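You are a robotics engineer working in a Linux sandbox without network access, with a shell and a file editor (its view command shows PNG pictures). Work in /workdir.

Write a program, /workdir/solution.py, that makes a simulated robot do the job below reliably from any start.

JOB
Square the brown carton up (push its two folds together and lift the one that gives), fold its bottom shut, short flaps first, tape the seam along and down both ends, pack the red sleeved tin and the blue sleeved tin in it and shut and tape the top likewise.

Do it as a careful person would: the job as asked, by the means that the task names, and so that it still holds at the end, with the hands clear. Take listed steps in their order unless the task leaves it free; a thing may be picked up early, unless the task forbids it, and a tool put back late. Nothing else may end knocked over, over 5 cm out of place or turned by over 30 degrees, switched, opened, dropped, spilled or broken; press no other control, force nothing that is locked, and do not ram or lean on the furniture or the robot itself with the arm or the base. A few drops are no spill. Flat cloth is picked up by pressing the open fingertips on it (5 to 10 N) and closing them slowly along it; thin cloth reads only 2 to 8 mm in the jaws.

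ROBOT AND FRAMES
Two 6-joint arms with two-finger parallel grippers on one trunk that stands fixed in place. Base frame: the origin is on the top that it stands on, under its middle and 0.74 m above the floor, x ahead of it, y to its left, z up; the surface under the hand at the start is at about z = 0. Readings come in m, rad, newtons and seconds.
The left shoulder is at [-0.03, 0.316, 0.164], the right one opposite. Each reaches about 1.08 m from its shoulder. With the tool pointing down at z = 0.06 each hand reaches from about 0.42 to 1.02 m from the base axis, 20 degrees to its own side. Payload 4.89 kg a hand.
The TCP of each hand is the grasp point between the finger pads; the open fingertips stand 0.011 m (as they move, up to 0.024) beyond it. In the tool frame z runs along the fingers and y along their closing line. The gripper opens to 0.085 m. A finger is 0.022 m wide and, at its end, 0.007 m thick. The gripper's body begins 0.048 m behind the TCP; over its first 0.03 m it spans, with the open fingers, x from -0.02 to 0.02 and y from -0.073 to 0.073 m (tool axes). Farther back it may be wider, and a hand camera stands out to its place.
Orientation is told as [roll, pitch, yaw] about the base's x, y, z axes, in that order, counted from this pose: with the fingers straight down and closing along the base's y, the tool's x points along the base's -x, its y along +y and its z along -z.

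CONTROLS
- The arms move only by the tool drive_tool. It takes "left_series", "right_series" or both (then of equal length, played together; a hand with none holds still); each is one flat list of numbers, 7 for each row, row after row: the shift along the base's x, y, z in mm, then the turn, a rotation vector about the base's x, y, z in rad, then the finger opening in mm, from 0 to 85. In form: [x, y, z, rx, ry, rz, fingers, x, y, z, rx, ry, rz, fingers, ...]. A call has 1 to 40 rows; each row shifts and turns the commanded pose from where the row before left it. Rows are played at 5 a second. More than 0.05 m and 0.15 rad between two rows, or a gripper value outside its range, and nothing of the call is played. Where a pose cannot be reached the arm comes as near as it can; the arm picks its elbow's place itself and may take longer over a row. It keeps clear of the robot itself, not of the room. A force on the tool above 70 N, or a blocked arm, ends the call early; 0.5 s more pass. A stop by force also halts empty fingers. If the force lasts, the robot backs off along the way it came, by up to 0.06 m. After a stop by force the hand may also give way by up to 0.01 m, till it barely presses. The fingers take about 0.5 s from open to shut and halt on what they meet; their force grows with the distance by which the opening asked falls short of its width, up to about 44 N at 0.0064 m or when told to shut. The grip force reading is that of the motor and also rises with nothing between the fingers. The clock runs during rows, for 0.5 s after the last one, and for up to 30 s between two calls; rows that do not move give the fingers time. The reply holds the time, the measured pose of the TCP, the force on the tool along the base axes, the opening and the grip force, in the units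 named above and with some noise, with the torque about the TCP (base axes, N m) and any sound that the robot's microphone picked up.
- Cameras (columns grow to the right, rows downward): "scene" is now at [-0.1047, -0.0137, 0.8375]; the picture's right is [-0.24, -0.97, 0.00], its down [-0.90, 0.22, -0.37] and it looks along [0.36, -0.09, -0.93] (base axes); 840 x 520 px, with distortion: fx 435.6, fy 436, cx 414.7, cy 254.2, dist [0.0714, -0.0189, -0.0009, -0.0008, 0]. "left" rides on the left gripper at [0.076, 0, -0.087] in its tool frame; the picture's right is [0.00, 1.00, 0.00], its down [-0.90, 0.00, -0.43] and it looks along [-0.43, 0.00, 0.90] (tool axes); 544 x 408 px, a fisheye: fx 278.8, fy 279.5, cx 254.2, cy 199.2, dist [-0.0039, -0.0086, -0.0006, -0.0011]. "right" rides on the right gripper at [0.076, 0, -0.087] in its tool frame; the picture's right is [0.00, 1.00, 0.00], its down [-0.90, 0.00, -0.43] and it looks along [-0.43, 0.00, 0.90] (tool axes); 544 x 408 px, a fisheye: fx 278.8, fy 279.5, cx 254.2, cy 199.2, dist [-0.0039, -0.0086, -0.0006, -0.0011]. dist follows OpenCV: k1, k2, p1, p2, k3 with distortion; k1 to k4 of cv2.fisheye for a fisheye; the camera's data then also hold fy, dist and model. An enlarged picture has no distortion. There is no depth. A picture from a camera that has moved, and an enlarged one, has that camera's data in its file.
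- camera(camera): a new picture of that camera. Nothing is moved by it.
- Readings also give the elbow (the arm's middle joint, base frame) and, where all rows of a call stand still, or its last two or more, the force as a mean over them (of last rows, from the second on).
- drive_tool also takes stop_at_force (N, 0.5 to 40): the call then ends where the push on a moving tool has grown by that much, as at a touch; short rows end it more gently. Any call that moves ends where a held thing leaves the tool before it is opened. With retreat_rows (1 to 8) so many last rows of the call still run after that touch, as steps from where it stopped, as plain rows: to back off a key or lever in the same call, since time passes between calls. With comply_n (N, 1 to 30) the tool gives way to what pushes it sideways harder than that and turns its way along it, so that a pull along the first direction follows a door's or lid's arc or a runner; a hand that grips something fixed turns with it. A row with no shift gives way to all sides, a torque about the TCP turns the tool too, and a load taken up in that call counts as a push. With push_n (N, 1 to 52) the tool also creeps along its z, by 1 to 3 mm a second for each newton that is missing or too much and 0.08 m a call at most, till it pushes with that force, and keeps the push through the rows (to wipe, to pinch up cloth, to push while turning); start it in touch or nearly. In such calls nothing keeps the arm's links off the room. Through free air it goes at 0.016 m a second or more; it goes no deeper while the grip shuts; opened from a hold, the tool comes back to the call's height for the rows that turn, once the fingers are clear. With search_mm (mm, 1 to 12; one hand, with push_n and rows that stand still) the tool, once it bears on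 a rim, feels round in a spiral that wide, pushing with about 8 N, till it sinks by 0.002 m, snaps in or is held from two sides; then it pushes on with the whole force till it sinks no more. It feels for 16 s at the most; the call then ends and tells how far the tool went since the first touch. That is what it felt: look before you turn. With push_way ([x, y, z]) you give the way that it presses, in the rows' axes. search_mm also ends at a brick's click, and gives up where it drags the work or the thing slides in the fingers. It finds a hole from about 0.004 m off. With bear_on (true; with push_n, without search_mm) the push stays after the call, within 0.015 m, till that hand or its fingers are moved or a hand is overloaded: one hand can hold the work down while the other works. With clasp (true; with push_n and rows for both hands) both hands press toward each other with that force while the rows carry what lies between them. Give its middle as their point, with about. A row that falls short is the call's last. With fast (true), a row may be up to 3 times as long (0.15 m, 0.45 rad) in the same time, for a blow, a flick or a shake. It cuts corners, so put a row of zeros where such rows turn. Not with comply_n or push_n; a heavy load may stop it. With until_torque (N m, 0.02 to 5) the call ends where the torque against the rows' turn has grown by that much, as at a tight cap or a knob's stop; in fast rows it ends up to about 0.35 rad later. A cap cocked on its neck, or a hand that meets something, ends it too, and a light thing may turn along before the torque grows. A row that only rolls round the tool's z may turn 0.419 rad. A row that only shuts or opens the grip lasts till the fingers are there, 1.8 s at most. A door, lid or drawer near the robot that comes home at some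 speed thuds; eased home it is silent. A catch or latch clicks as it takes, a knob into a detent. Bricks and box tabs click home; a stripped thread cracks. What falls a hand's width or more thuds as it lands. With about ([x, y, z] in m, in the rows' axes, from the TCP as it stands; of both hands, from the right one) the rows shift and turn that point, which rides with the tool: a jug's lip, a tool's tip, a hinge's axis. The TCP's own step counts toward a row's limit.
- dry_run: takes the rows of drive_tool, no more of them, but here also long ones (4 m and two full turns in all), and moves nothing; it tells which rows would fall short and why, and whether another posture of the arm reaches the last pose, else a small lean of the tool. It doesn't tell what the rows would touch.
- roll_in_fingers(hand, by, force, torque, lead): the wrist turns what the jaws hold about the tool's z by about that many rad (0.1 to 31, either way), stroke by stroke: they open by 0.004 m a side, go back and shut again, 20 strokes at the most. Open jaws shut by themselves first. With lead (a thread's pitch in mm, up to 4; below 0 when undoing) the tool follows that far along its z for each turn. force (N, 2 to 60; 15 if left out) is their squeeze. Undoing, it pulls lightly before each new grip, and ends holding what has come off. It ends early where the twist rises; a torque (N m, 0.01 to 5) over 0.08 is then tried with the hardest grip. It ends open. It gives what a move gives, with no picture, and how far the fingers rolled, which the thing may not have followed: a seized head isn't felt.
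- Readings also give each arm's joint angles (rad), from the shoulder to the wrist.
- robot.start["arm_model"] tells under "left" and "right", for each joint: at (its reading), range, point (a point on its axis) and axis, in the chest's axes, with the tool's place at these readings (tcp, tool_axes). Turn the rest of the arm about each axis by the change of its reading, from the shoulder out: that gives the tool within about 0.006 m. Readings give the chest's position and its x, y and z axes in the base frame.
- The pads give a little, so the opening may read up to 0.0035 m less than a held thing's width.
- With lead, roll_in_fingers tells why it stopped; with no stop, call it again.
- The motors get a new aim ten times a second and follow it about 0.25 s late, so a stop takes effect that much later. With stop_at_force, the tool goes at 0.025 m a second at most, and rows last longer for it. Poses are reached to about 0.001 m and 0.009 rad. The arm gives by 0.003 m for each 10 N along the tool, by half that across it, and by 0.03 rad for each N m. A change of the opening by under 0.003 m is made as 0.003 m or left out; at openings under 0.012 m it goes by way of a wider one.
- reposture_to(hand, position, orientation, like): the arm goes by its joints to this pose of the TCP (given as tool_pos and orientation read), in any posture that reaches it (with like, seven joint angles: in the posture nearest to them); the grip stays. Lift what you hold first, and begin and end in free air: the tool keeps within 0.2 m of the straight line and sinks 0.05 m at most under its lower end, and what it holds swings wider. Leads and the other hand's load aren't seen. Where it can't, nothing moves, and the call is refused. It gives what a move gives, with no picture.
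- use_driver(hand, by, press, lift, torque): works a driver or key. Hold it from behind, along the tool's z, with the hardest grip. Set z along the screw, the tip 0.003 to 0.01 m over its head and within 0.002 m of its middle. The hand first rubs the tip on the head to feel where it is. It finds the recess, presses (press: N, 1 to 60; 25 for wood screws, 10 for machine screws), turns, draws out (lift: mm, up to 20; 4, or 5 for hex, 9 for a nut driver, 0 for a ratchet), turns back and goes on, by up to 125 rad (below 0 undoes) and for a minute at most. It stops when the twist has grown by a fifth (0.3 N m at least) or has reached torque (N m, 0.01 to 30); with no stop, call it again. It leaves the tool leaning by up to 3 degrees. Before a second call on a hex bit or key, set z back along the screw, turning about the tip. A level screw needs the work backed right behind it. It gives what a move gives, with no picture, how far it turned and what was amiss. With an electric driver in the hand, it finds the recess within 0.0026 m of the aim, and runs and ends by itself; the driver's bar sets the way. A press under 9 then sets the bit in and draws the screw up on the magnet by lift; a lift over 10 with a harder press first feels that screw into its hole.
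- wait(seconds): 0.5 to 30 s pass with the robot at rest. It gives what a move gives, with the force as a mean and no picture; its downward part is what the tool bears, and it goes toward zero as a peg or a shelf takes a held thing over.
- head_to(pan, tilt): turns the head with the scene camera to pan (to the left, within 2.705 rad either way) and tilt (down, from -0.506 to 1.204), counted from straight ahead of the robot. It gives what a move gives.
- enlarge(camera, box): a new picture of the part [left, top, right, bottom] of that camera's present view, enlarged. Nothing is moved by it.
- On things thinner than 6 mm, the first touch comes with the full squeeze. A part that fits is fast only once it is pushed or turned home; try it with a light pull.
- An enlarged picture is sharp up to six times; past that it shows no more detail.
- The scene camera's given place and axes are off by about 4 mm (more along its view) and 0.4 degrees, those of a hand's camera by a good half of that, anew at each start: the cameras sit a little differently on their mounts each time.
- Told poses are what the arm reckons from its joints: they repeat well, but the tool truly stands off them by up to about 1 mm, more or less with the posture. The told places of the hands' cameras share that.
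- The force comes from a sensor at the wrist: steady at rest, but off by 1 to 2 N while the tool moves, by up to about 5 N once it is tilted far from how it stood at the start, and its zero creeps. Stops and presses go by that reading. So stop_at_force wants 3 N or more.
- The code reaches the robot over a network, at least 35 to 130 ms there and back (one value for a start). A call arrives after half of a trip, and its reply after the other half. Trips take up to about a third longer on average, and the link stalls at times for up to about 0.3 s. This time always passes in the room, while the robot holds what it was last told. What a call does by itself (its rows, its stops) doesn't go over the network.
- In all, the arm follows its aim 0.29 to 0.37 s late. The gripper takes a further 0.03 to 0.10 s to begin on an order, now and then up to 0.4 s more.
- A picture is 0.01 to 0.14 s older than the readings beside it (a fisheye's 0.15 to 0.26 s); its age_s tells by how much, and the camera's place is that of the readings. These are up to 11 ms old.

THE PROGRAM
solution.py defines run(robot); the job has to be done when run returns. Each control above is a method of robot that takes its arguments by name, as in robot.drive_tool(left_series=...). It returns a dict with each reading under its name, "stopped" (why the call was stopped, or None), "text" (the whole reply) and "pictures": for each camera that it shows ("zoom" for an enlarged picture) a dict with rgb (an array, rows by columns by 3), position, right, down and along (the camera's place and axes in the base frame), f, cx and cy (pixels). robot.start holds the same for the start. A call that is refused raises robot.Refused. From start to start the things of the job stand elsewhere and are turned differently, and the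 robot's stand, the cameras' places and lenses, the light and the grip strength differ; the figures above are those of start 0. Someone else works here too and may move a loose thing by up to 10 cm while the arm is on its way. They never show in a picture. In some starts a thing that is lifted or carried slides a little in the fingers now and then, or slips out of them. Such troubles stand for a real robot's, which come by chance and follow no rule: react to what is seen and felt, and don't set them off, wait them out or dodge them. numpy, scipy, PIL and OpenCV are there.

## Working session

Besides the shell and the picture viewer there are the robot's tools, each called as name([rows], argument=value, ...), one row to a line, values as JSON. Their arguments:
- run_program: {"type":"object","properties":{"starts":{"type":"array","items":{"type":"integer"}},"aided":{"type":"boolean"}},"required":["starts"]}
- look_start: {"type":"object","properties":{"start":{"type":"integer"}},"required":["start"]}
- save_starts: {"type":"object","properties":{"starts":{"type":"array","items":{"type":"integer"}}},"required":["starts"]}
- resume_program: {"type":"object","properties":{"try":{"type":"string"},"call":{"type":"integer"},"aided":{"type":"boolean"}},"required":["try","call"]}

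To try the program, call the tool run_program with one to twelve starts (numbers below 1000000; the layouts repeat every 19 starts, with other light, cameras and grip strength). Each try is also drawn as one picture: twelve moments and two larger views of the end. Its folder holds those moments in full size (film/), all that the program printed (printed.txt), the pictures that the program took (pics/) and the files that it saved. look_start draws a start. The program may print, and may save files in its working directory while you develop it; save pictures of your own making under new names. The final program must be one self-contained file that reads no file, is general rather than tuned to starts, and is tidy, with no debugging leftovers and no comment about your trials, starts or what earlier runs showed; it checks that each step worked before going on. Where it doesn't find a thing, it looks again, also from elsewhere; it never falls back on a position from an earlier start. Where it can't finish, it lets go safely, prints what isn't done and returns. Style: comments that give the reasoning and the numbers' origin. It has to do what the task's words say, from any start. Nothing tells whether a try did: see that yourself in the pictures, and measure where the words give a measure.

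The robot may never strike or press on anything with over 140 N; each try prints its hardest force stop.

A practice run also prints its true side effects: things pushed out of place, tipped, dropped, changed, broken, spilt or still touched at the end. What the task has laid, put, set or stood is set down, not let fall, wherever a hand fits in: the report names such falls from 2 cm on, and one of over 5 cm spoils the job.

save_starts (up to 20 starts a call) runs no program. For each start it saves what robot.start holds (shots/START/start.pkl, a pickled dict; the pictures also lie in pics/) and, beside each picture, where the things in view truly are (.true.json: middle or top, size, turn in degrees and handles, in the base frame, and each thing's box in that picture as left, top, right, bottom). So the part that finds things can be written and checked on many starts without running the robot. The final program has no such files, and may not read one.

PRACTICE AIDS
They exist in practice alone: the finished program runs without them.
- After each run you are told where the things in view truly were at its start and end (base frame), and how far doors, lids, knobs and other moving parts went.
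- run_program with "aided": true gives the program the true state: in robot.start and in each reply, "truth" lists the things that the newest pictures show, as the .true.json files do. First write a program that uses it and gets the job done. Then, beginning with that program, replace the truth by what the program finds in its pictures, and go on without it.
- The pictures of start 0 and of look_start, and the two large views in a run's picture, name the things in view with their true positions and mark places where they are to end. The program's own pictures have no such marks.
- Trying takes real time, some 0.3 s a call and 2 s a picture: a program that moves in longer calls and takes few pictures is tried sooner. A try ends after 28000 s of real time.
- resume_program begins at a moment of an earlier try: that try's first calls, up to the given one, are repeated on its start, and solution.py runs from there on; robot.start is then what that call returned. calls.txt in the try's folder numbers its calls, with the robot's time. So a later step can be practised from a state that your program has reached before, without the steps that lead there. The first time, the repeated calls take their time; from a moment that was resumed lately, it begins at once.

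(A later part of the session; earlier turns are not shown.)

```bash
cd /workdir; cat src/c_things.py; sed -n 1,140p src/b_arm.py
```

```text
# ----------------------------------------------------------------------------------------- things

# The carton: 0.2 x 0.15 x 0.1 m inside, of 4 mm card, its flaps hinged at the card's inner face.
CARD, FLAP = 0.004, 0.075
INNER = np.array([0.1, 0.075, 0.05])   # half sizes
OUTER = INNER + CARD
# Lying flat, its frame is at the middle of the wide wall that lies on the table, x towards the fold
# that gives and y towards its top. The other fold stays on the table.
FIXED_FOLD, GIVING_FOLD, FLAT_HALF_WIDTH = -0.1, 0.25, INNER[2] + FLAP
FLAT_MIDDLE = (FIXED_FOLD + GIVING_FOLD) / 2

# A tin's frame is on the table under its middle, x along it.
TIN = np.array([0.0585, 0.0285, 0.021])   # half sizes
TINS = "red tin", "blue tin"

# The tape gun lies on its side. Its frame is on the table under the middle of its outline, x to the
# nose, y to the roll's side.
ROLLER, ROLLER_RADIUS = np.array([0.141, -0.05, 0.029]), 0.0125
HANDLE_LINE, HANDLE_WIDTH = -0.018, 0.022
GUN_BALLS = np.array(
    [[0.141, -0.05, z, 0.0135] for z in (0.012, 0.029, 0.046)] + [[0.115, -0.035, z, 0.02] for z in (0.018, 0.04)]
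    + [[0.085, -0.025, 0.029, 0.034], [-0.015, -0.025, 0.025, 0.033]]
    + [[0.033 + 0.028 * cos(a), 0.0095 + 0.028 * sin(a), 0.029, 0.033] for a in range(0, 360, 60)]
    + [[x, HANDLE_LINE, 0.029, 0.018] for x in np.arange(-0.14, -0.03, 0.025)])
TIN_BALLS = np.array([[x, y, TIN[2], 0.024] for x in (-0.04, 0, 0.04) for y in (-0.01, 0.01)])
BALLS = {"gun": GUN_BALLS, **{name: TIN_BALLS for name in TINS}}
WIDTHS = {"gun": HANDLE_WIDTH, **{name: 2 * TIN[1] for name in TINS}}   # where they are gripped

# Blocks of the loose things: middle and half sizes.
BLOCKS = {"gun": [([0.033, 0.0095, 0.029], [0.05, 0.05, 0.029]), ([0.11, -0.035, 0.029], [0.045, 0.028, 0.029]),
                  ([-0.085, HANDLE_LINE, 0.027], [0.068, 0.012, 0.02])],
          "carton": [([FLAT_MIDDLE, 0, 0.006], [0.175, FLAT_HALF_WIDTH, 0.006])],
          **{name: [(TIN[2] * Z, TIN)] for name in TINS}}


def blocks_of(name, place):
    return [(place @ pose(middle), np.array(half)) for middle, half in BLOCKS[name]]


def load_of(name, grip):
    """A held thing as balls in the tool frame; `grip` is the tool's pose in the thing's frame."""
    return laid_out(inverse(grip), BALLS[name])[0]


def footprint(x_from, x_to, half_width, step=0.025):
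    """A rectangle on the table as a grid of points (balls without size)."""
    return np.array([[x, y, 0.005, 0] for x in sweep(x_from, x_to, step) for y in sweep(-half_width, half_width, step)])


CARTON_POINTS = footprint(FIXED_FOLD, GIVING_FOLD, FLAT_HALF_WIDTH)


FLAP_SIDES = X, -X, Y, -Y   # the short flaps, then the long ones


class Box:
    """The opened carton. Its frame is at the middle of its walls, x along the seams, z to its top."""

    def __init__(self, frame, shut=(), folded=(0, 0, 0, 0), angle=90):
        self.shut = shut       # the ends that are taped: -1 the bottom, 1 the top
        self.folded = folded   # how far each upper flap is folded in
        self.angle = angle     # between its walls
        self.low, self.high = (end * (OUTER + Z * (0 if end in shut else FLAP - CARD)) for end in (-1, 1))
        self.frame = raised(frame, -self.lowest(frame))
        self.upper_end = round(frame[2, 2])   # 0 while it lies on a wall

    def but(self, **changes):
        return Box(**{"frame": self.frame, "shut": self.shut, "folded": self.folded, "angle": self.angle, **changes})

    def lowest(self, frame):
        return apply(frame, list(product(*zip(self.low, self.high))))[:, 2].min()

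    def points(self):
        """A grid through the box with its flaps, as balls without size in its own frame."""
        return np.array([[*point, 0] for point in product(*[sweep(low, high, 0.04) for low, high in zip(self.low, self.high)])])

    def ground(self):
        """The frame on the table under it with x along the seam, pointing away from the robot or to its left."""
        x, y, yaw = table_place(self.frame)
        return on_table(x, y, 45 + wrapped(yaw - 45, 180))

    def top(self):
        """Height of the upper long flaps' outside once they are shut."""
        return self.frame[2, 3] + OUTER[2]

    def long_flap(self, side):
        """For the upper long flap on one side of the ground frame: its crease's pose, y outward, and its angle."""
        crease = self.ground() @ on_table(0, 0, 90 - 90 * side) @ pose([0, INNER[1], self.top() - CARD])
        return crease, self.folded[2 if crease[:3, 1] @ self.frame[:3, 1] > 0 else 3]

    def solid(self):
        return [(self.frame @ pose((self.low + self.high) / 2), (self.high - self.low) / 2)]

    def walls(self):
        """Blocks for the box standing open at the top, with all its upper flaps up."""
        height = (self.top() - CARD + FLAP) / 2
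        return [(self.ground() @ pose(side * axis * (OUTER - CARD / 2) + Z * height),
                 OUTER * (X + Y - axis) + axis * CARD / 2 + Z * height) for axis in (X, Y) for side in (1, -1)]

    def body(self, *extras):
        """Blocks for the standing box up to its shut upper flaps, and more given in its ground frame."""
        parts = [(Z * self.top() / 2, OUTER * (X + Y) + Z * self.top() / 2), *extras]
        return [(self.ground() @ pose(middle), np.array(half)) for middle, half in parts]

    def roofed(self):
        """Blocks for the standing box with its upper long flaps sprung back half way."""
        return self.body(([0, 0, self.top()], [INNER[0], 0.04, 0.05]))

    def blocks(self):
        return self.roofed() if min(self.folded[2:]) > 40 else self.solid()

    def plates(self):
        """The walls, flaps and taped ends, each as a corner and the two sides from there; and the edges that show."""
        half = INNER + CARD / 2
        slant = 2 * half[1] * (X * cos(self.angle) - Y * sin(self.angle))   # the wall at +y stays where it is
        behind, ahead = half * (Y - X), half * (Y + X)
        feet = (ahead + slant, ahead), (behind, behind + slant), (ahead, behind), (behind + slant, ahead + slant)
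        plates = [(a - half * Z, b - a, 2 * half * Z) for a, b in feet]
        edges = [(a - half * Z, a + half * Z) for a, _ in feet]
        for end in (1, -1):
            if end in self.shut:
                plates.append((behind + end * half * Z, ahead - behind, slant))
                edges += [(a + end * half * Z, b + end * half * Z) for a, b in feet]
                continue
            for (a, b), side, angle in zip(feet, FLAP_SIDES, self.folded if end == self.upper_end else (0, 0, 0, 0)):
                hinge = end * Z * (INNER[2] - CARD * abs(side[0]))   # the short flaps' creases lie lower
                a, b, flap = a + hinge, b + hinge, FLAP * (end * Z * cos(angle) - side * sin(angle))
                plates.append((a, b - a, flap))
                edges += [(a + flap, b + flap), (a, a + flap), (b, b + flap)] + [(a, b)] * int(angle > 25)
        return np.array(plates), edges


# ------------------------------------------------------------------------------------------- arms

SHUT, OPEN = 0.0, 0.085
NO_LOAD = np.zeros((0, 4))
TOOL_DOWN = np.diag([-1.0, 1.0, -1.0])   # the tool's axes where roll, pitch and yaw read zero

# The right arm's lengths and ranges, as in the robot's arm_model; the left one is its mirror image.
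SHOULDER = np.array([0.06, -0.42, 0.164])
UPPER_ARM, FOREARM, SIDE_STEP, WRIST, HAND = 0.425, 0.392, 0.134, 0.1, 0.242
JOINT_LOW = np.array([-2.967, -1.658, 0.035, -1.152, 0.25, -3.054])   # 5th: off the wrist's singularity
JOINT_HIGH = np.array([2.967, 1.955, 2.862, 4.765, 2.89, 3.054])
FOLDED_BACK = np.array([0.1, -0.8, 1.9, 1.6, 2.1, 0.0])   # out of the scene camera's view of the table

# An arm as capsules: base, shoulder, upper arm, elbow, forearm, three wrist parts, the gripper's
# links, its fingertips, the camera and the block opposite it. Against the room each is a row of balls.
RADII = np.array([0.06, 0.06, 0.05, 0.055, 0.038, 0.04, 0.04, 0.04, 0.024, 0.012, 0.02, 0.026])
LINKS, FINGERS = 8, 9
BALL_COUNTS = [2, 2, 8, 3, 9, 4, 4, 4, 5, 4, 2, 1]
BALL_PART = np.repeat(np.arange(len(RADII)), BALL_COUNTS)
BALL_SHARE = np.concatenate([np.linspace(0, 1, count) for count in BALL_COUNTS])[:, None]
# Parts that can meet, with the gap at which the controller starts to hold them apart.
PAIR_A, PAIR_B, PAIR_GAP = map(np.array, zip(
    *[(a, b, 0.038 if a < LINKS else 0.032 if a == LINKS else 0.022) for a in range(5, 12) for b in range(3)],
    *[(a, b, 0.03) for a in range(7, 12) for b in (3, 4)], (4, 0, 0.03), (4, 1, 0.03)))
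# The head's post, its foot and its bracket, as capsules.
POST_FROM = np.array([[0, 0, 0.1], [0, 0, 0], [0.05, 0, 0.09]])
POST_TO = np.array([[-0.12, 0, 0.8], [0, 0, 0.05], [-0.06, 0, 0.09]])
POST_RADII = np.array([0.03, 0.055, 0.03])
MOUNTS = [(pose(foot * (X + Y)), np.array([half, half, 0.02]))   # where the post and the arms stand on the table
          for foot, half in ((0 * Z, 0.05), (SHOULDER, 0.06), (SHOULDER * [1, -1, 1], 0.06))]


def fingertip(rotation, opening, towards):
    """In the tool frame, the point of the fingertips that lies farthest in a direction."""
    reach = np.interp(opening, [0, 0.03, 0.05, 0.07, 0.085], [0.024, 0.0236, 0.0215, 0.017, 0.011])
    corners = np.array([[x, side * (opening / 2 + y), reach]
                        for x in (-0.011, 0.011) for y in (0, 0.007) for side in (1, -1)])
    along = corners @ rotation.T @ towards
    return corners[along > along.max() - 1e-4].mean(0)


def touching(point, rotation, opening, towards):
    """The tool pose whose fingertips, pushing in a direction, just touch a point."""
    return placed(fingertip(rotation, opening, towards), point, rotation)


def leaning(away, lean, camera):
    """A hand that comes from above, its wrist leant in the direction `away`, its camera on one side."""
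    return axes(-Z * cos(lean) - away * sin(lean), camera)


class Arm:
    """One arm: its geometry, its last readings and what it was last told."""

    def __init__(self, side):
        self.side = side
        self.mirror = np.diag([1, -1 if side == "left" else 1, 1, 1.0])
        self.aim = None             # the commanded pose; rows are steps from it
        self.opening = OPEN
        self.load = NO_LOAD         # what the hand holds, as balls in the tool frame

    def read(self, reply):
        def reading(name):
            return np.array(reply[f"{self.side}_{name}"])

        self.tool = pose(reading("tool_pos"), Rotation.from_euler("xyz", reading("orientation")).as_matrix() @ TOOL_DOWN)
        self.joints = np.delete(reading("joint angles"), 2)   # the third of the seven is a dummy
        self.force, self.torque, self.width = reading("wrist_force"), reading("wrist_torque"), reading("grip_width")

    def solve(self, tools):
        """Joint angles for tool poses (elbow up, wrist unflipped), and which of the poses are in reach."""
        tools = self.mirror @ tools @ self.mirror
        x, z = tools[..., :3, 0], tools[..., :3, 2]
        wrist = tools[..., :3, 3] - HAND * z - SHOULDER
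        radius = norm(wrist[..., :2])
        pan = wrapped(np.arctan2(wrist[..., 1], wrist[..., 0]) - np.arcsin(np.minimum(SIDE_STEP / radius, 1)), 2 * np.pi)
        ahead = np.stack([np.cos(pan), np.sin(pan), 0 * pan], -1)
        bend = np.arccos(np.clip(dot(z, np.cross(Z, ahead)), -1, 1))
        pitch = np.arctan2(-dot(z, ahead), -z[..., 2])
        link = ahead * np.cos(pitch)[..., None] - Z * np.sin(pitch)[..., None]
        out, up = dot(wrist - WRIST * link, ahead), (wrist - WRIST * link)[..., 2]
        cosine = (out ** 2 + up ** 2 - UPPER_ARM ** 2 - FOREARM ** 2) / (2 * UPPER_ARM * FOREARM)
        elbow = np.arccos(np.clip(cosine, -1, 1))
        lift = np.arctan2(out, up) - np.arctan2(FOREARM * np.sin(elbow), UPPER_ARM + FOREARM * np.cos(elbow))
        middle = (JOINT_LOW[3] + JOINT_HIGH[3]) / 2
        nod = middle + wrapped(lift + elbow - pitch - middle, 2 * np.pi)
        roll = np.arctan2(dot(np.cross(x, link), z), -dot(link, x))
        return np.stack([pan, lift, elbow, nod, bend, roll], -1), (radius > SIDE_STEP) & (np.abs(cosine) < 1)

    def shape(self, joints, opening=OPEN):
        """The tool poses at these joint angles, and both ends of each capsule."""
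        pan, lift, elbow, nod, bend, roll = (joints[..., k, None] for k in range(6))
        ahead = X * np.cos(pan) + Y * np.sin(pan)
        aside = np.cross(Z, ahead)
        upper = Z * np.cos(lift) + ahead * np.sin(lift)
        fore = Z * np.cos(lift + elbow) + ahead * np.sin(lift + elbow)
        pitch = lift + elbow - nod
        link = ahead * np.cos(pitch) - Z * np.sin(pitch)
        z = aside * np.cos(bend) - (Z * np.cos(pitch) + ahead * np.sin(pitch)) * np.sin(bend)
        x = -link * np.cos(roll) - np.cross(z, link) * np.sin(roll)
        base = SHOULDER + 0 * ahead
        knee = base + 0.007 * aside + UPPER_ARM * upper
        first = knee + FOREARM * fore
        second = first + (SIDE_STEP - 0.007) * aside
        third = second + WRIST * link
        tools = np.zeros(joints.shape[:-1] + (4, 4))
        tools[..., :3, :], tools[..., 3, 3] = np.stack([x, np.cross(z, x), z, third + HAND * z], -1), 1
        tip = opening / 2 + 0.003
        capsules = [(base - 0.1 * Z, base + 0.02 * Z), (base + 0.038 * aside, base + 0.158 * aside),
                    (base + 0.138 * aside, base + 0.138 * aside + 0.4 * upper),
                    (knee + 0.02 * aside, knee + 0.14 * aside), (knee + 0.01 * fore, knee + 0.39 * fore),
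                    (first - 0.02 * aside, first + 0.12 * aside), (second - 0.01 * link, second + 0.11 * link),
                    (third - 0.02 * z, third + 0.11 * z)]
        capsules += [(apply(tools, a), apply(tools, b)) for a, b in (
            ([0, -0.05, -0.05], [0, 0.05, -0.05]), ([0, -tip, 0.002], [0, tip, 0.002]),
            ([0.05, 0, -0.112], [0.083, 0, -0.1]), ([-0.04, 0, -0.103], [-0.04, 0, -0.103]))]
        starts, ends = (np.stack(points, -2) @ self.mirror[:3, :3] for points in zip(*capsules))
        return self.mirror @ tools @ self.mirror, starts, ends

    def body(self, joints, opening, load):
        """The arm with its load as balls, and its room from its own parts, the post and its joints' ends."""
        tools, a, b = self.shape(joints, opening)
        own = segment_distance(a[..., PAIR_A, :], b[..., PAIR_A, :], a[..., PAIR_B, :], b[..., PAIR_B, :])
        own = (own - RADII[PAIR_A] - RADII[PAIR_B] - PAIR_GAP).min(-1)
        centres = np.concatenate([a[..., BALL_PART, :] * (1 - BALL_SHARE) + b[..., BALL_PART, :] * BALL_SHARE,
                                  apply(tools, load[:, :3])], -2)
        radii = np.concatenate([RADII[BALL_PART], load[:, 3]]) + 0 * centres[..., 0]
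        post = segment_distance(centres[..., None, :], centres[..., None, :], POST_FROM, POST_TO) - POST_RADII
        limits = np.minimum(joints - JOINT_LOW, JOINT_HIGH - joints).min(-1) * 0.2   # 0.05 rad counts as 1 cm
        # The arm's own shape is known better than the room's, so a third of the room will do there.
        room = np.minimum(np.minimum(3 * own, limits), (post.min(-1) - radii).min(-1))
        return np.concatenate([centres, radii[..., None]], -1), room

    def balls(self):
        return self.body(self.joints, self.width, self.load)[0]


class Move:
    """One way to do something with one hand: the tool's poses, and whatever names that way."""
```

```bash
cd /workdir; sed -n 140,380p src/b_arm.py
```

```text
    def __init__(self, poses, way=None):
        self.poses, self.way = list(poses), way
        self.arm = self.opening = self.balls = self.room = None   # known once it has been rated
        self.moved = NO_LOAD   # the balls of a thing that it moves along


MAP_LOW, MAP_STEP, MAP_SHAPE = np.array([-0.2, -1.2]), 0.005, (190, 380)   # the table map's corner, cell, x by y
CLUTTER_HEIGHT = 0.06   # other things on the bench, leaflets apart, are no taller
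ENOUGH, PLENTY = 0.012, 0.02   # room with which to stop searching, and beyond which a move gets no better


def map_value(table_map, points):
    cell = np.clip(np.rint((points[..., :2] - MAP_LOW) / MAP_STEP).astype(int), 0, np.array(MAP_SHAPE) - 1)
    return table_map[cell[..., 0], cell[..., 1]]


def map_of(balls):
    """Each map cell's distance from where these balls come low enough to meet a thing on the table; below 0 there."""
    taken = np.zeros(MAP_SHAPE, np.uint8)
    for x, y, z, radius in balls[balls[:, 2] - balls[:, 3] < CLUTTER_HEIGHT]:
        across = max(0.012, np.sqrt(radius ** 2 - max(z - CLUTTER_HEIGHT, 0) ** 2))
        cv2.circle(taken, np.rint(([x, y] - MAP_LOW) / MAP_STEP).astype(int)[::-1].tolist(), round(across / MAP_STEP), 1, -1)
    taken = cv2.morphologyEx(taken, cv2.MORPH_CLOSE, np.ones((7, 7)))   # the balls sample the moves with gaps
    return (distance_transform_edt(taken == 0) - distance_transform_edt(taken)) * MAP_STEP


class Cell:
    """Both arms in their room: chooses among moves, finds ways and drives."""

    def __init__(self, robot):
        self.robot = robot
        self.left, self.right = self.arms = Arm("left"), Arm("right")
        self.blocks = {"mounts": MOUNTS}      # by name, lists of (pose, half sizes) to keep clear of
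        self.clutter = np.zeros(MAP_SHAPE)    # each map cell's distance from anything but bare table
        self.heard = ""
        self.note(robot.start)
        for arm in self.arms:
            arm.aim = arm.tool

    def note(self, reply):
        for arm in self.arms:
            arm.read(reply)
        self.heard += str(reply.get("heard") or "")

    def other(self, arm):
        return self.right if arm is self.left else self.left

    def room_at(self, balls, skip=()):
        """Each ball's room from the clutter and from all blocks but those named."""
        centres = balls[..., :3]
        room = np.hypot(map_value(self.clutter, centres), np.maximum(centres[..., 2] - CLUTTER_HEIGHT, 0))
        for name, blocks in self.blocks.items():
            for block in () if name in skip else blocks:
                room = np.minimum(room, block_distance(centres, *block))
        return room - balls[..., 3]

    def arm_room(self, arm, joints, opening, load, work=None):
        """An arm's balls and least room at these joint angles; its gripper and load may touch `work`."""
        balls, own = arm.body(joints, opening, load)
        part = np.concatenate([BALL_PART, np.full(len(load), FINGERS)])
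        room = self.room_at(balls, [work])
        room = np.where(part == FINGERS, room + 0.01, np.minimum(room, balls[..., 2] - balls[..., 3] + 0.01))
        for block in self.blocks.get(work, ()):   # the work's place is known well, so less room will do
            near = block_distance(balls[..., :3], *block) - balls[..., 3] + 0.01
            room = np.where((part == LINKS) | (part == FINGERS), room, np.minimum(room, near))
        return balls, np.minimum(own, room[..., part > 1].min(-1))   # base and shoulder cannot give way

    def rate(self, arm, moves, opening, load=NO_LOAD, work=None, beside=None):
        """Note each move's least room and the arm's balls along it, and return the rooms.

        `beside` are the other arm's balls meanwhile; without them it counts as folded back.
        """
        if not moves:
            return np.zeros(0)
        joints, reached = arm.solve(np.array([move.poses for move in moves]))
        balls, room = self.arm_room(arm, joints, opening, load, work)
        smooth = np.abs(np.diff(joints, axis=1)).max((1, 2), initial=0) < 2.5   # no joint has to go round
        room = np.where(reached.all(1) & smooth, room.min(1), -1)
        beside = self.other(arm).body(FOLDED_BACK, OPEN, NO_LOAD)[0] if beside is None else beside
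        if len(beside) and (room > 0).any():
            room[room > 0] = np.minimum(room[room > 0], ball_distance(balls[room > 0], beside) - 0.005)
        for move, move.balls, move.room in zip(moves, balls, room):
            move.arm, move.opening = arm, opening
        return room

    @staticmethod
    def merit(room):
        """Room counts up to PLENTY; earlier moves in a list are liked a little better."""
        return np.where(room > 0, np.minimum(room, PLENTY) - np.linspace(0, 0.006, len(room)), -np.inf)

    def choose(self, arm, moves, opening, load=NO_LOAD, work=None, beside=None):
        """The roomiest of the moves."""
        room = self.rate(arm, moves, opening, load, work, beside)
        if not (room > 0).any():
            raise Trouble(f"the {arm.side} arm has no room to work on the {work}")
        return moves[self.merit(room).argmax()]

    def choose_pair(self, left_moves, left_opening, right_moves, right_opening, work):
        """The roomiest pair of moves for both hands at once."""
        left_merit = self.merit(self.rate(self.left, left_moves, left_opening, work=work, beside=NO_LOAD))
        right_room = self.rate(self.right, right_moves, right_opening, work=work, beside=NO_LOAD)
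        rights = [move for move in right_moves if move.room > 0]
        best, pair = -np.inf, None
        for k in np.argsort(-left_merit)[:12] if rights else ():
            room = np.minimum(right_room[right_room > 0], left_moves[k].room)
            room = np.minimum(room, ball_distance(np.array([move.balls for move in rights]), left_moves[k].balls) - 0.005)
            merit = self.merit(room) - 0.006 * k / len(left_moves)
            if merit.max() > best:
                best, pair, least = merit.max(), (left_moves[k], rights[merit.argmax()]), room[merit.argmax()]
        if pair is None:
            raise Trouble(f"the arms have no room to work on the {work} together")
        pair[0].room = pair[1].room = least
        return pair

    def drive(self, paths, step=0.045, swing=0.14, guard=None, settle=False):
        """Take hands through lists of poses in step, at most `step` m and `swing` rad a row.

        With `guard` (N) an unexpected touch ends the move. `settle` ends it with still rows, so
        that the force is read as a mean.
        """
        rows = {arm: [arm.aim] for arm in paths}
        for k in range(max(map(len, paths.values()))):
            goals = {arm: path[min(k, len(path) - 1)] for arm, path in paths.items()}
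            count = int(max((apart(rows[arm][-1], goal) / np.array([step, swing])).max()
                            for arm, goal in goals.items()) - 1e-6) + 1
            for arm, goal in goals.items():
                rows[arm] += [blend(rows[arm][-1], goal, (n + 1) / count) for n in range(count)]
        series = {}
        for arm, poses in rows.items():
            poses += poses[-1:] * 3 * settle
            series[arm] = np.array([[*(b[:3, 3] - a[:3, 3]) * 1000, *twist(a, b), arm.opening * 1000]
                                    for a, b in zip(poses, poses[1:])])
        for first in range(0, max(map(len, series.values())), 40):
            call = {f"{arm.side}_series": part[first:first + 40].ravel().tolist() for arm, part in series.items()}
            reply = self.robot.drive_tool(**call, **({"stop_at_force": guard} if guard else {}))
            self.note(reply)
            for arm, poses in rows.items():
                arm.aim = poses[min(first + 40, len(poses) - 1)]
                short, cut_off = apart(arm.aim, arm.tool)[0], f"{arm.side} hand out of reach" in reply["text"]
                if reply["stopped"] or cut_off:
                    arm.aim = arm.tool   # after either, the controller goes on from where the tool is
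                if short > (0.004 if cut_off else 0.02) and not reply["stopped"]:
                    raise Trouble(f"the {arm.side} arm fell short")
            if "left the tool" in str(reply["stopped"]) and not any(len(arm.load) for arm in paths):
                # Card that both fingers only pushed on can count as held; that is no reason to stop.
                row = first + int(re.search(r"row (\d+)", reply["stopped"])[1])
                return self.drive({arm: poses[row:] for arm, poses in rows.items()}, step, swing, guard, settle)
            if reply["stopped"]:
                raise Trouble(f"a move was stopped ({reply['stopped']})")

    def grip(self, arm, opening):
        arm.opening = opening
        self.drive({arm: [arm.aim]}, settle=True)

    def wait(self, seconds):
        self.note(self.robot.wait(seconds=seconds))

    def press(self, arm, direction, force, give, unloaded):
        """Creep until the tool pushes with `force` N; it yields by `give` m per N; `unloaded` reads as none."""
        for _ in range(8):
            missing = force - (unloaded - arm.force) @ direction
            if abs(missing) < 0.7 + 0.1 * force:
                return
            self.drive({arm: [pose(direction * np.clip(missing * give, -0.006, 0.006)) @ arm.aim]}, 0.003, settle=True)
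        raise Trouble(f"the {arm.side} hand found nothing to press on")

    def lower(self, arm, goal, guard):
        """Go down to a pose, or to a touch up to 15 mm short of it: what a hand holds may have slid."""
        try:
            self.drive({arm: [goal]}, 0.005, guard=guard)
        except Trouble:
            if apart(arm.tool, goal)[0] > 0.015:
                raise

    def withdraw(self):
        """Take the hands off whatever they are at: steep or loaded ones straight up, others back along themselves."""
        paths = {}
        for arm in self.arms:
            way = Z if len(arm.load) or arm.tool[2, 2] < -cos(20) else -arm.tool[:3, 2]
            moves = [Move([pose(way * distance) @ arm.aim]) for distance in (0, 0.04, 0.08, 0.14, 0.2)]
            paths[arm] = moves[np.minimum(self.rate(arm, moves, arm.width, arm.load, beside=NO_LOAD), PLENTY).argmax()].poses
        self.drive(paths, 0.015)

    def way_to(self, arm, goal, opening):
        """Tool poses that take an arm through free air to the joint angles `goal`."""
        other = self.other(arm).balls()

        def clearance(joints):
            balls, room = self.arm_room(arm, joints, max(opening, arm.width), arm.load)
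            # A wrist over its own base would leave the first joint's angle open for the controller.
            reach = (UPPER_ARM * np.sin(joints[:, 1]) + FOREARM * np.sin(joints[:, 1] + joints[:, 2])
                     + WRIST * np.cos(joints[:, 1] + joints[:, 2] - joints[:, 3]))
            return np.min([room, ball_distance(balls, other) - 0.01, reach - 0.05], 0)

        if clearance(goal[None])[0] < -0.012:
            raise Trouble(f"the {arm.side} arm's goal is not free")
        corners = find_path(clearance, arm.joints, goal, np.full(6, 0.7), 0.018)
        poses = [arm.tool]
        for a, b in zip(corners, corners[1:]):
            fine = arm.shape(np.linspace(a, b, int(np.abs(b - a).max() / 0.01) + 2))[0]
            for this, following in zip(fine, fine[1:]):
                if (apart(poses[-1], following) > np.array([0.044, 0.135])).any():
                    poses.append(this)
            poses += [fine[-1]] * 2   # a still row keeps the arm from cutting the corner
        return poses[1:]

    def travel(self, arm, goal, opening=None, staying=None):
        """Go through free air to a tool pose. The other arm makes way first, unless it is staying."""
        if staying is None:
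            self.fold_back(self.other(arm))
        arm.opening = arm.opening if opening is None else opening
        poses = self.way_to(arm, arm.solve(goal)[0], arm.opening)
        # Counting the rows from where the tool is, rather than from its aim, cancels the arm's sag.
        arm.aim = arm.tool
        self.drive({arm: poses[:-1] + [goal]})
        arm.aim = arm.tool

    def begin(self, *moves, staying=None):
        """Bring the hands to the first poses of their moves."""
        for move in moves:
            self.travel(move.arm, move.poses[0], move.opening, staying)
            staying = move.arm

    def play(self, moves, first, last, *pace, **options):
        """Drive the poses from `first` up to `last` of one move, or of two together."""
        self.drive({move.arm: move.poses[first:last] for move in moves}, *pace, **options)

    def fold_back(self, *arms):
        """Take arms out of the way and out of the scene camera's view."""
        for arm in sorted(arms, key=lambda arm: -arm.tool[2, 3]):
            if np.abs(arm.joints - FOLDED_BACK)[:5].max() > 0.1:
                poses = self.way_to(arm, FOLDED_BACK, arm.opening)
                arm.aim = arm.tool
                self.drive({arm: poses})
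```

```bash
cd /workdir; cat dev/spy.py; cat dev/build.py; cat dev/see.py; cat /tmp/ed1.py; ls dev runs | head -100
```

```text
# ---- dev: logging
import time as _time, json as _json, traceback as _tb, pickle as _pickle
np.set_printoptions(precision=4,suppress=True,linewidth=200)
_LOG=open('log.txt','a',buffering=1)
def log(*a): print(*a,file=_LOG)
def _mm(f): p=table_place(f); return '(%.0f %.0f %.1f)'%(p[0]*1000,p[1]*1000,p[2])
REPLAY={}
class Spy:
    def __init__(s,robot): s.robot=robot; s.start=robot.start; s.Refused=robot.Refused; s.n=globals().get('CALL0',0); s.truth={}; s.cell=None; s.t=0; s.new={}; s.last={k:v for k,v in robot.start.items() if k!='pictures'}
    def __getattr__(s,name):
        def f(**kw):
            debug=kw.pop('debug',False)
            if s.n+1 in REPLAY:
                was,r=REPLAY[s.n+1]; assert was==name,(s.n+1,was,name)
            else: r=getattr(s.robot,name)(**kw)
            s.n+=1; s.t=r.get('time',s.t)
            keep={k:v for k,v in r.items() if k!='pictures' or (name in('camera','enlarge') and not debug and globals().get('KEEP',True))}
            with open('replies.pkl','ab') as g: _pickle.dump((s.n,name,keep),g)
            if 'left_tool_pos' in r: s.last={k:v for k,v in r.items() if k!='pictures'}
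            if name in('camera','enlarge'): s.new={}
            for t in r.get('truth') or (): s.truth[t['name']]=t; s.new[t['name']]=t
            fr=[x for x in _tb.extract_stack() if x.name not in('_run_code','_run_module_as_main','run_path','_run_module_code','f','drive','play','run','<lambda>','w','<module>')][-2:]
            o='%d %s t=%.0f'%(s.n,'/'.join('%s:%d'%(x.name,x.lineno) for x in fr),s.t)
            if name in('camera','enlarge'):
                with open('truth.jsonl','a') as g: g.write(_json.dumps({'call':s.n,'cam':kw['camera'] if name=='camera' else 'zoom','truth':r.get('truth'),'q':[a.joints.tolist() for a in s.cell.arms],'w':[float(a.width) for a in s.cell.arms],'corr':s.job.eyes.mount.tolist(),'box':None if s.job.box is None else _bx(s.job.box),'shapes':[_bx(b) for b in s.job.shapes],'by':[x.name for x in _tb.extract_stack()][-6:-1],'held':{k:(v[0],v[1].tolist()) for k,v in s.job.held.items()},'places':{n:p.tolist() for n,p in s.job.places.items()},'step':s.step})+'\n')
                log(o,name,kw['camera'])
            elif name in('drive_tool','wait'):
                for h in [k[:-7] for k in kw if k.endswith('series')] or ['left','right']:
                    o+=' |%s p%s F%s M%s w%.1f'%(h[0],np.round(np.array(r[h+'_tool_pos'])*1000).astype(int).tolist(),r[h+'_wrist_force'],r[h+'_wrist_torque'],r[h+'_grip_width']*1000)
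                if r.get('heard'): o+=' H:'+str(r['heard'])[:60]
                if r['stopped']: o+=' STOP '+str(r['stopped'])[:90]
                if 'out of reach' in r['text']: o+=' REACH '+[l for l in r['text'].split('\n') if 'out of reach' in l][0][-110:]
                log(o.replace(', ',','))
            return r
        return f
def _true(spy,name):
    n,d={'carton':('brown carton',0),'gun':('red tape gun',0),'red tin':('red sleeved tin',90),'blue tin':('blue sleeved tin',90)}[name]
    t=spy.new.get(n); return '-' if t is None else _mm(on_table(*t['centre'][:2],t['yaw']+d))
def _wrap(cls,name,show):
    g=getattr(cls,name)
    def w(*a,**k):
        r=g(*a,**k); show(r,*a); return r
    setattr(cls,name,w)
_find=find
def find(picture,name,near=None):
    r=_find(picture,name,near); log('  find',name,'-' if r[0] is None else _mm(r[0]),'%.2f'%r[1],'true',_true(SPY,name)); return r
def _bx(b): return [b.frame.tolist(),[int(x) for x in b.shut],[float(x) for x in b.folded],float(b.angle)]
def _ub(v): return Box(np.array(v[0]),tuple(v[1]),tuple(v[2]),v[3])
_wrap(Eyes,'flat_carton',lambda r,s,p: log('  carton',_mm(r),'true',_true(SPY,'carton')))
_fa=find_again
def find_again(picture,name,places):
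    r=_fa(picture,name,places)
    if r[1]<0.5 or not is_near(r[0],places[name],0.005,3): log('  again',name,_mm(r[0]),'%.2f'%r[1],'was',_mm(places[name]),'true',_true(SPY,name))
    return r
def _showbox(b):
    T=SPY.new; f=b.frame; t=T.get('brown carton'); i=T.get('brown carton inside'); tr=None; ax=0 if abs(f[2,0])<0.5 else 1
    if i is not None and abs(f[2,2])>0.9: tr=np.array(i['top'][:2]),i['yaw']
    elif t is not None: tr=(np.array(t['centre'])-turn(Z,wrapped(t['yaw']-heading(f[:3,ax]),90))@f[:3,:3]@[0,0.077,0])[:2],t['yaw']
    return '(%.0f %.0f %.1f) up%d %s a%.0f'%(f[0,3]*1000,f[1,3]*1000,heading(f[:3,ax]),b.upper_end,[round(x) for x in b.folded],b.angle)+('' if tr is None else ' err(%.0f %.0f %.1f)'%(*(f[:2,3]-tr[0])*1000,wrapped(heading(f[:3,ax])-tr[1],90)))
def _flaps(): return ' '.join('%s=%.0f'%(''.join(w[0] for w in k.split()[2:4]),t['now']) for k,t in sorted(SPY.new.items()) if 'now' in t and 'carton' in k)
_fb=find_box
def find_box(picture,shapes):
    r=_fb(picture,shapes); log('  find_box',_showbox(r[0]),'%.2f'%r[1]); return r
_wrap(Eyes,'box',lambda r,*a: log('  BOX',_showbox(r[0]),_flaps()))
_wrap(Eyes,'tins_in',lambda r,*a: log('  TINS IN',r,[(k[:4],t['centre'],t['yaw']) for k,t in SPY.new.items() if 'sleeved' in k]))
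_wrap(Eyes,'grip_on_gun',lambda r,s,a,g: log('  GUN IN HAND roller off',(apply(g@inverse(r),ROLLER)-ROLLER)*1000,'pitch %.1f'%np.degrees(twist(r,g)[1])))
_st=shows_tape
def shows_tape(p,b,*e):
    r=_st(p,b,*e); log('  TAPE',e,r); return r
_w=Cell.press
def _press(s,arm,direction,*a):
    _w(s,arm,direction,*a); j=SPY.job
    if len(arm.load): log('      roller',np.round(apply(inverse(j.box.ground())@s.left.tool@inverse(j.held['left'][1]),ROLLER)*1000,1),'F',np.round(j.box.ground()[:3,:3].T@(s.left.force-a[-1]),1))
Cell.press=_press
_b=Cell.begin
def _begin(c,*moves,**k): log('  rooms',[round(m.room*1000) for m in moves]); _b(c,*moves,**k)
Cell.begin=_begin
_init=Trouble.__init__
def _tinit(s,*a):
    _init(s,*a); fr=[x for x in _tb.extract_stack() if x.name not in('_run_code','_run_module_as_main','run_path','_run_module_code','run','<module>','_tinit','accomplish','w')]
    if not any(x.name in('best','will_do','rolling') for x in fr[:-1]): log('  !!TROUBLE',a,' '.join('%s:%d'%(x.name,x.lineno) for x in fr))
Trouble.__init__=_tinit
def _state(job):
    d={k:v for k,v in job.__dict__.items() if k not in('cell','eyes','plan','left','right')}; d['box']=job.box and _bx(job.box); d['shapes']=[_bx(b) for b in job.shapes]
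    return d,job.cell.blocks,job.cell.clutter,job.eyes.mount,job.eyes.pan,SPY.last,job.eyes.overview and {**job.eyes.overview.__dict__,'image':np.zeros((520,840,1),'u1'),'blurred':{}},[(a.aim,a.opening,a.load) for a in job.cell.arms]
def flaps(tag='',box=[300,120,520,300]):
    SPY.enlarge(camera='scene',box=box,debug=True); log('   ',tag,_flaps(),[(t['top'],t['yaw']) for k,t in SPY.new.items() if k=='brown carton inside'])
def dev_job(robot):
    global SPY
    SPY=Spy(robot); job=SPY.job=Job(SPY); SPY.cell=job.cell; SPY.step=''
    return job
def run(robot):
    first=0
    if globals().get('STATE'):
        import base64,zlib
        first,n,(d,blocks,clutter,mount,pan,*more,arms)=_pickle.loads(zlib.decompress(base64.b64decode(STATE)))
        REPLAY.update(_pickle.loads(zlib.decompress(base64.b64decode(REPLIES))))
        robot.start=more[0]
        job=dev_job(robot); SPY.n,job.cell.blocks,job.cell.clutter,job.eyes.mount,job.eyes.pan=n,blocks,clutter,mount,pan; job.__dict__.update(d)
        job.box=job.box and _ub(job.box); job.shapes=[_ub(b) for b in job.shapes]
        for a,(a.aim,a.opening,a.load) in zip(job.cell.arms,arms): pass
        if more[1]: job.eyes.overview=Picture.__new__(Picture); job.eyes.overview.__dict__.update(more[1])
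    else: job=dev_job(robot)
    t0=_time.time(); done=[]
    steps=[('survey',job.survey),('plan',job.choose_sites)]+[(s[0],partial(job.accomplish,s[1:])) for s in job.steps()]
    try:
        for k,(what,step) in list(enumerate(steps))[first:globals().get('LAST')]:
            _pickle.dump((k,SPY.n,_state(job)),open('state%02d.pkl'%k,'wb')); SPY.step=what
            log('STEP %d %s real %.0f'%(k,what,_time.time()-t0)); done.append('%d@%d'%(k,SPY.n)); step()
            if k==1: log('  sites W',_mm(job.taping_site),'T',_mm(job.turning_site),job.sense,'S',_mm(job.squaring_site),job.slide,'gun',_mm(job.gun_spot))
        _pickle.dump((k+1,SPY.n,_state(job)),open('state%02d.pkl'%(k+1),'wb')); print('done')
    except Trouble as e:
        print('GAVE UP in',k,what,':',e,[(x.name,x.lineno) for x in _tb.extract_tb(e.__traceback__)][1:])
        try: SPY.camera(camera='scene',debug=True)
        except Exception: pass
    print('steps',' '.join(done[-3:]),'real %.0f'%(_time.time()-t0))
# build.py final | dev [RUN STEP] [last=N] [extra.py] : solution.py from src (dev: with logging; RUN STEP: resume state)
import sys,pickle,glob,base64,zlib,os
R=lambda f: open('/workdir/'+f).read()
src=''.join(R('src/'+f) for f in sorted(os.listdir('/workdir/src')) if f.endswith('.py'))
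if sys.argv[1]=='dev':
    src+=R('dev/spy.py'); a=sys.argv[2:]
    for x in a:
        if x.startswith('last='): src+='LAST=%s\n'%x[5:]
        if x.endswith('.py'): src+=open(x).read()
    upto=[int(x[5:]) for x in a if x.startswith('call=')]
    a=[x for x in a if '=' not in x and not x.endswith('.py')]
    if a:
        run=sorted(glob.glob('/workdir/runs/%s*'%a[0]))[-1]; b=open(run+'/state%02d.pkl'%int(a[1]),'rb').read()
        src+='STATE=%r\n'%base64.b64encode(zlib.compress(b)).decode()
        class U(pickle.Unpickler):
            def find_class(s,m,n): return type(n,(),{}) if not m.startswith(('numpy','builtins')) else super().find_class(m,n)
        import io; n=U(io.BytesIO(b)).load()[1]; rep={}
        if upto:
            g=open(run+'/replies.pkl','rb')
            while True:
                try: k,name,r=pickle.load(g)
                except EOFError: break
                if n<k<=upto[0]: rep[k]=(name,r)
        src+='REPLIES=%r\n'%base64.b64encode(zlib.compress(pickle.dumps(rep))).decode()
        print('resume',os.path.basename(run),'call',(upto or [n])[0])
open('/workdir/solution.py','w').write(src); compile(src,'solution.py','exec')
# helpers for perception tests
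import sys,glob,json,time,re,pickle
sys.path.insert(0,'/workdir/dev')
import numpy as np, cv2, xlib, lay
src=''.join(open('/workdir/src/'+f).read() for f in('a_geo.py','b_arm.py','c_things.py','d_see.py','e_job.py'))
S=type(sys)('S'); open('/tmp/SRC.py','w').write(src); exec(compile(src,'/tmp/SRC.py','exec'),S.__dict__)
np.set_printoptions(precision=3,suppress=True,linewidth=200)
def truth(r):
    T={}
    for l in open(r+'/truth.jsonl'):
        for t in json.loads(l)['truth']: T[t['name']]=t
    return T
def hiding(ql=None,qr=None):
    b=[S.Arm(h).body(np.array(q) if q is not None else S.FOLDED_BACK,0.085,S.NO_LOAD)[0] for h,q in(('left',ql),('right',qr))]
    return S.robot_balls(b)
def overlay(pic,rgb,outline,frame,col=(0,255,0)):
    for look,(pts,out) in outline.groups:
        for u in pic.project(S.apply(frame,pts.reshape(-1,3))): cv2.circle(rgb,(int(round(u[0]*4)),int(round(u[1]*4))),3,col,-1,cv2.LINE_AA,2)
def shots(r):
    """(log entry, picture data) for each picture of a dev run"""
    L=[json.loads(l) for l in open(r+'/truth.jsonl')]; F=[f for f in sorted(glob.glob(r+'/pics/*.png')) if '/000_' not in f]
    F=F[-len(L):]; return [(l,xlib.loadpic(f),f) for l,f in zip(L,F)]
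class FakeCell:
    def __init__(s,l,D):
        s.arms=s.left,s.right=S.Arm('left'),S.Arm('right')
        for a,q,w in zip(s.arms,l['q'],l['w']): a.joints=np.array(q); a.width=w; a.tool=a.shape(a.joints)[0]
        s.robot=s; s.D=D
    def camera(s,camera): return {'pictures':{camera:s.D}}
    def wait(s,t): pass
    def other(s,a): return s.right if a is s.left else s.left
def picture_of(l,D):
    c=FakeCell(l,D); e=S.Eyes(c); e.mount=np.array(l['corr'])
    return e.scene_picture(D) if l['cam'] in('scene','zoom') else e.hand_picture(getattr(c,l['cam']))
def mm(f): p=S.table_place(f); return '(%.0f %.0f %.1f)'%(p[0]*1000,p[1]*1000,p[2])
def true_place(l,name):
    n,d={'carton':('brown carton',0),'gun':('red tape gun',0),'red tin':('red sleeved tin',90),'blue tin':('blue sleeved tin',90)}[name]
    return next((S.on_table(*t['centre'][:2],t['yaw']+d) for t in l['truth'] or () if t['name']==n),None)
def sheet(ims,cols,W,path='/workdir/v/a.png'):
    ims=[cv2.resize(i,(W,int(W*i.shape[0]/i.shape[1])),interpolation=cv2.INTER_AREA) for i in ims]; H=max(i.shape[0] for i in ims)
    ims=[cv2.copyMakeBorder(i,0,H-i.shape[0],0,0,0) for i in ims]; ims+=[ims[0]*0]*(-len(ims)%cols)
    cv2.imwrite(path,np.vstack([np.hstack(ims[i:i+cols]) for i in range(0,len(ims),cols)])[...,::-1])
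def box_of(v): return S.Box(np.array(v[0]),tuple(v[1]),tuple(v[2]),v[3])
def masked(p,D):
    rgb=D['rgb'].copy(); m=p.image[...,3]<0.5; rgb[m]=(rgb[m]*0.6+np.array([0,0,90])).astype('u1'); return rgb
import re
def sub(f,a,b,n=1):
    p='/workdir/src/'+f; s=open(p).read()
    assert s.count(a)>=1,(f,a[:70]); assert n==0 or s.count(a)==n,(f,s.count(a),a[:70])
    open(p,'w').write(s.replace(a,b))
def cut(f,a,b,new):
    """replace from the start of a up to (not including) b"""
    p='/workdir/src/'+f; s=open(p).read(); assert s.count(a)==1,(f,s.count(a),a[:60]); i=s.index(a); j=s.index(b,i+1) if b else len(s)
    open(p,'w').write(s[:i]+new+s[j:])
dev:
build.py
draw.py
kall.sh
kin.py
kmock.py
l.sh
lay.py
maps.py
mk.sh
mock.py
mont.py
see.py
spy.py
stub.py
surv
surv.py
t.sh
tops.py
wall.py
xlib.py

runs:
002_start1
003_start10
004_start10
005_start10
006_start10
007_start1
008_start1
009_start1
010_start1
011_start1
012_start1
013_start1
014_start1
015_start1
016_start1
017_start1
018_start1
019_start1
020_start1
021_start1
022_start1
023_start1
024_start1
025_start1
026_start1
027_start1
028_start1
029_start1
030_start1
031_start1
032_start1
033_start1
034_start16
035_start19
035_start20
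035_start21
035_start22
035_start23
035_start24
035_start25
036_start4
037_start4
038_start10
038_start11
038_start12
038_start13
038_start14
038_start15
038_start16
038_start17
038_start18
038_start7
038_start8
038_start9
039_start16
040_start16
041_start16
042_start16
043_start16
044_start16
045_start16
046_start16
047_start16
048_start16
049_start16
050_start16
051_start16
052_start38
052_start42
052_start48
052_start51
053_start48
054_start38
055_start38
056_start48
056_start51
```

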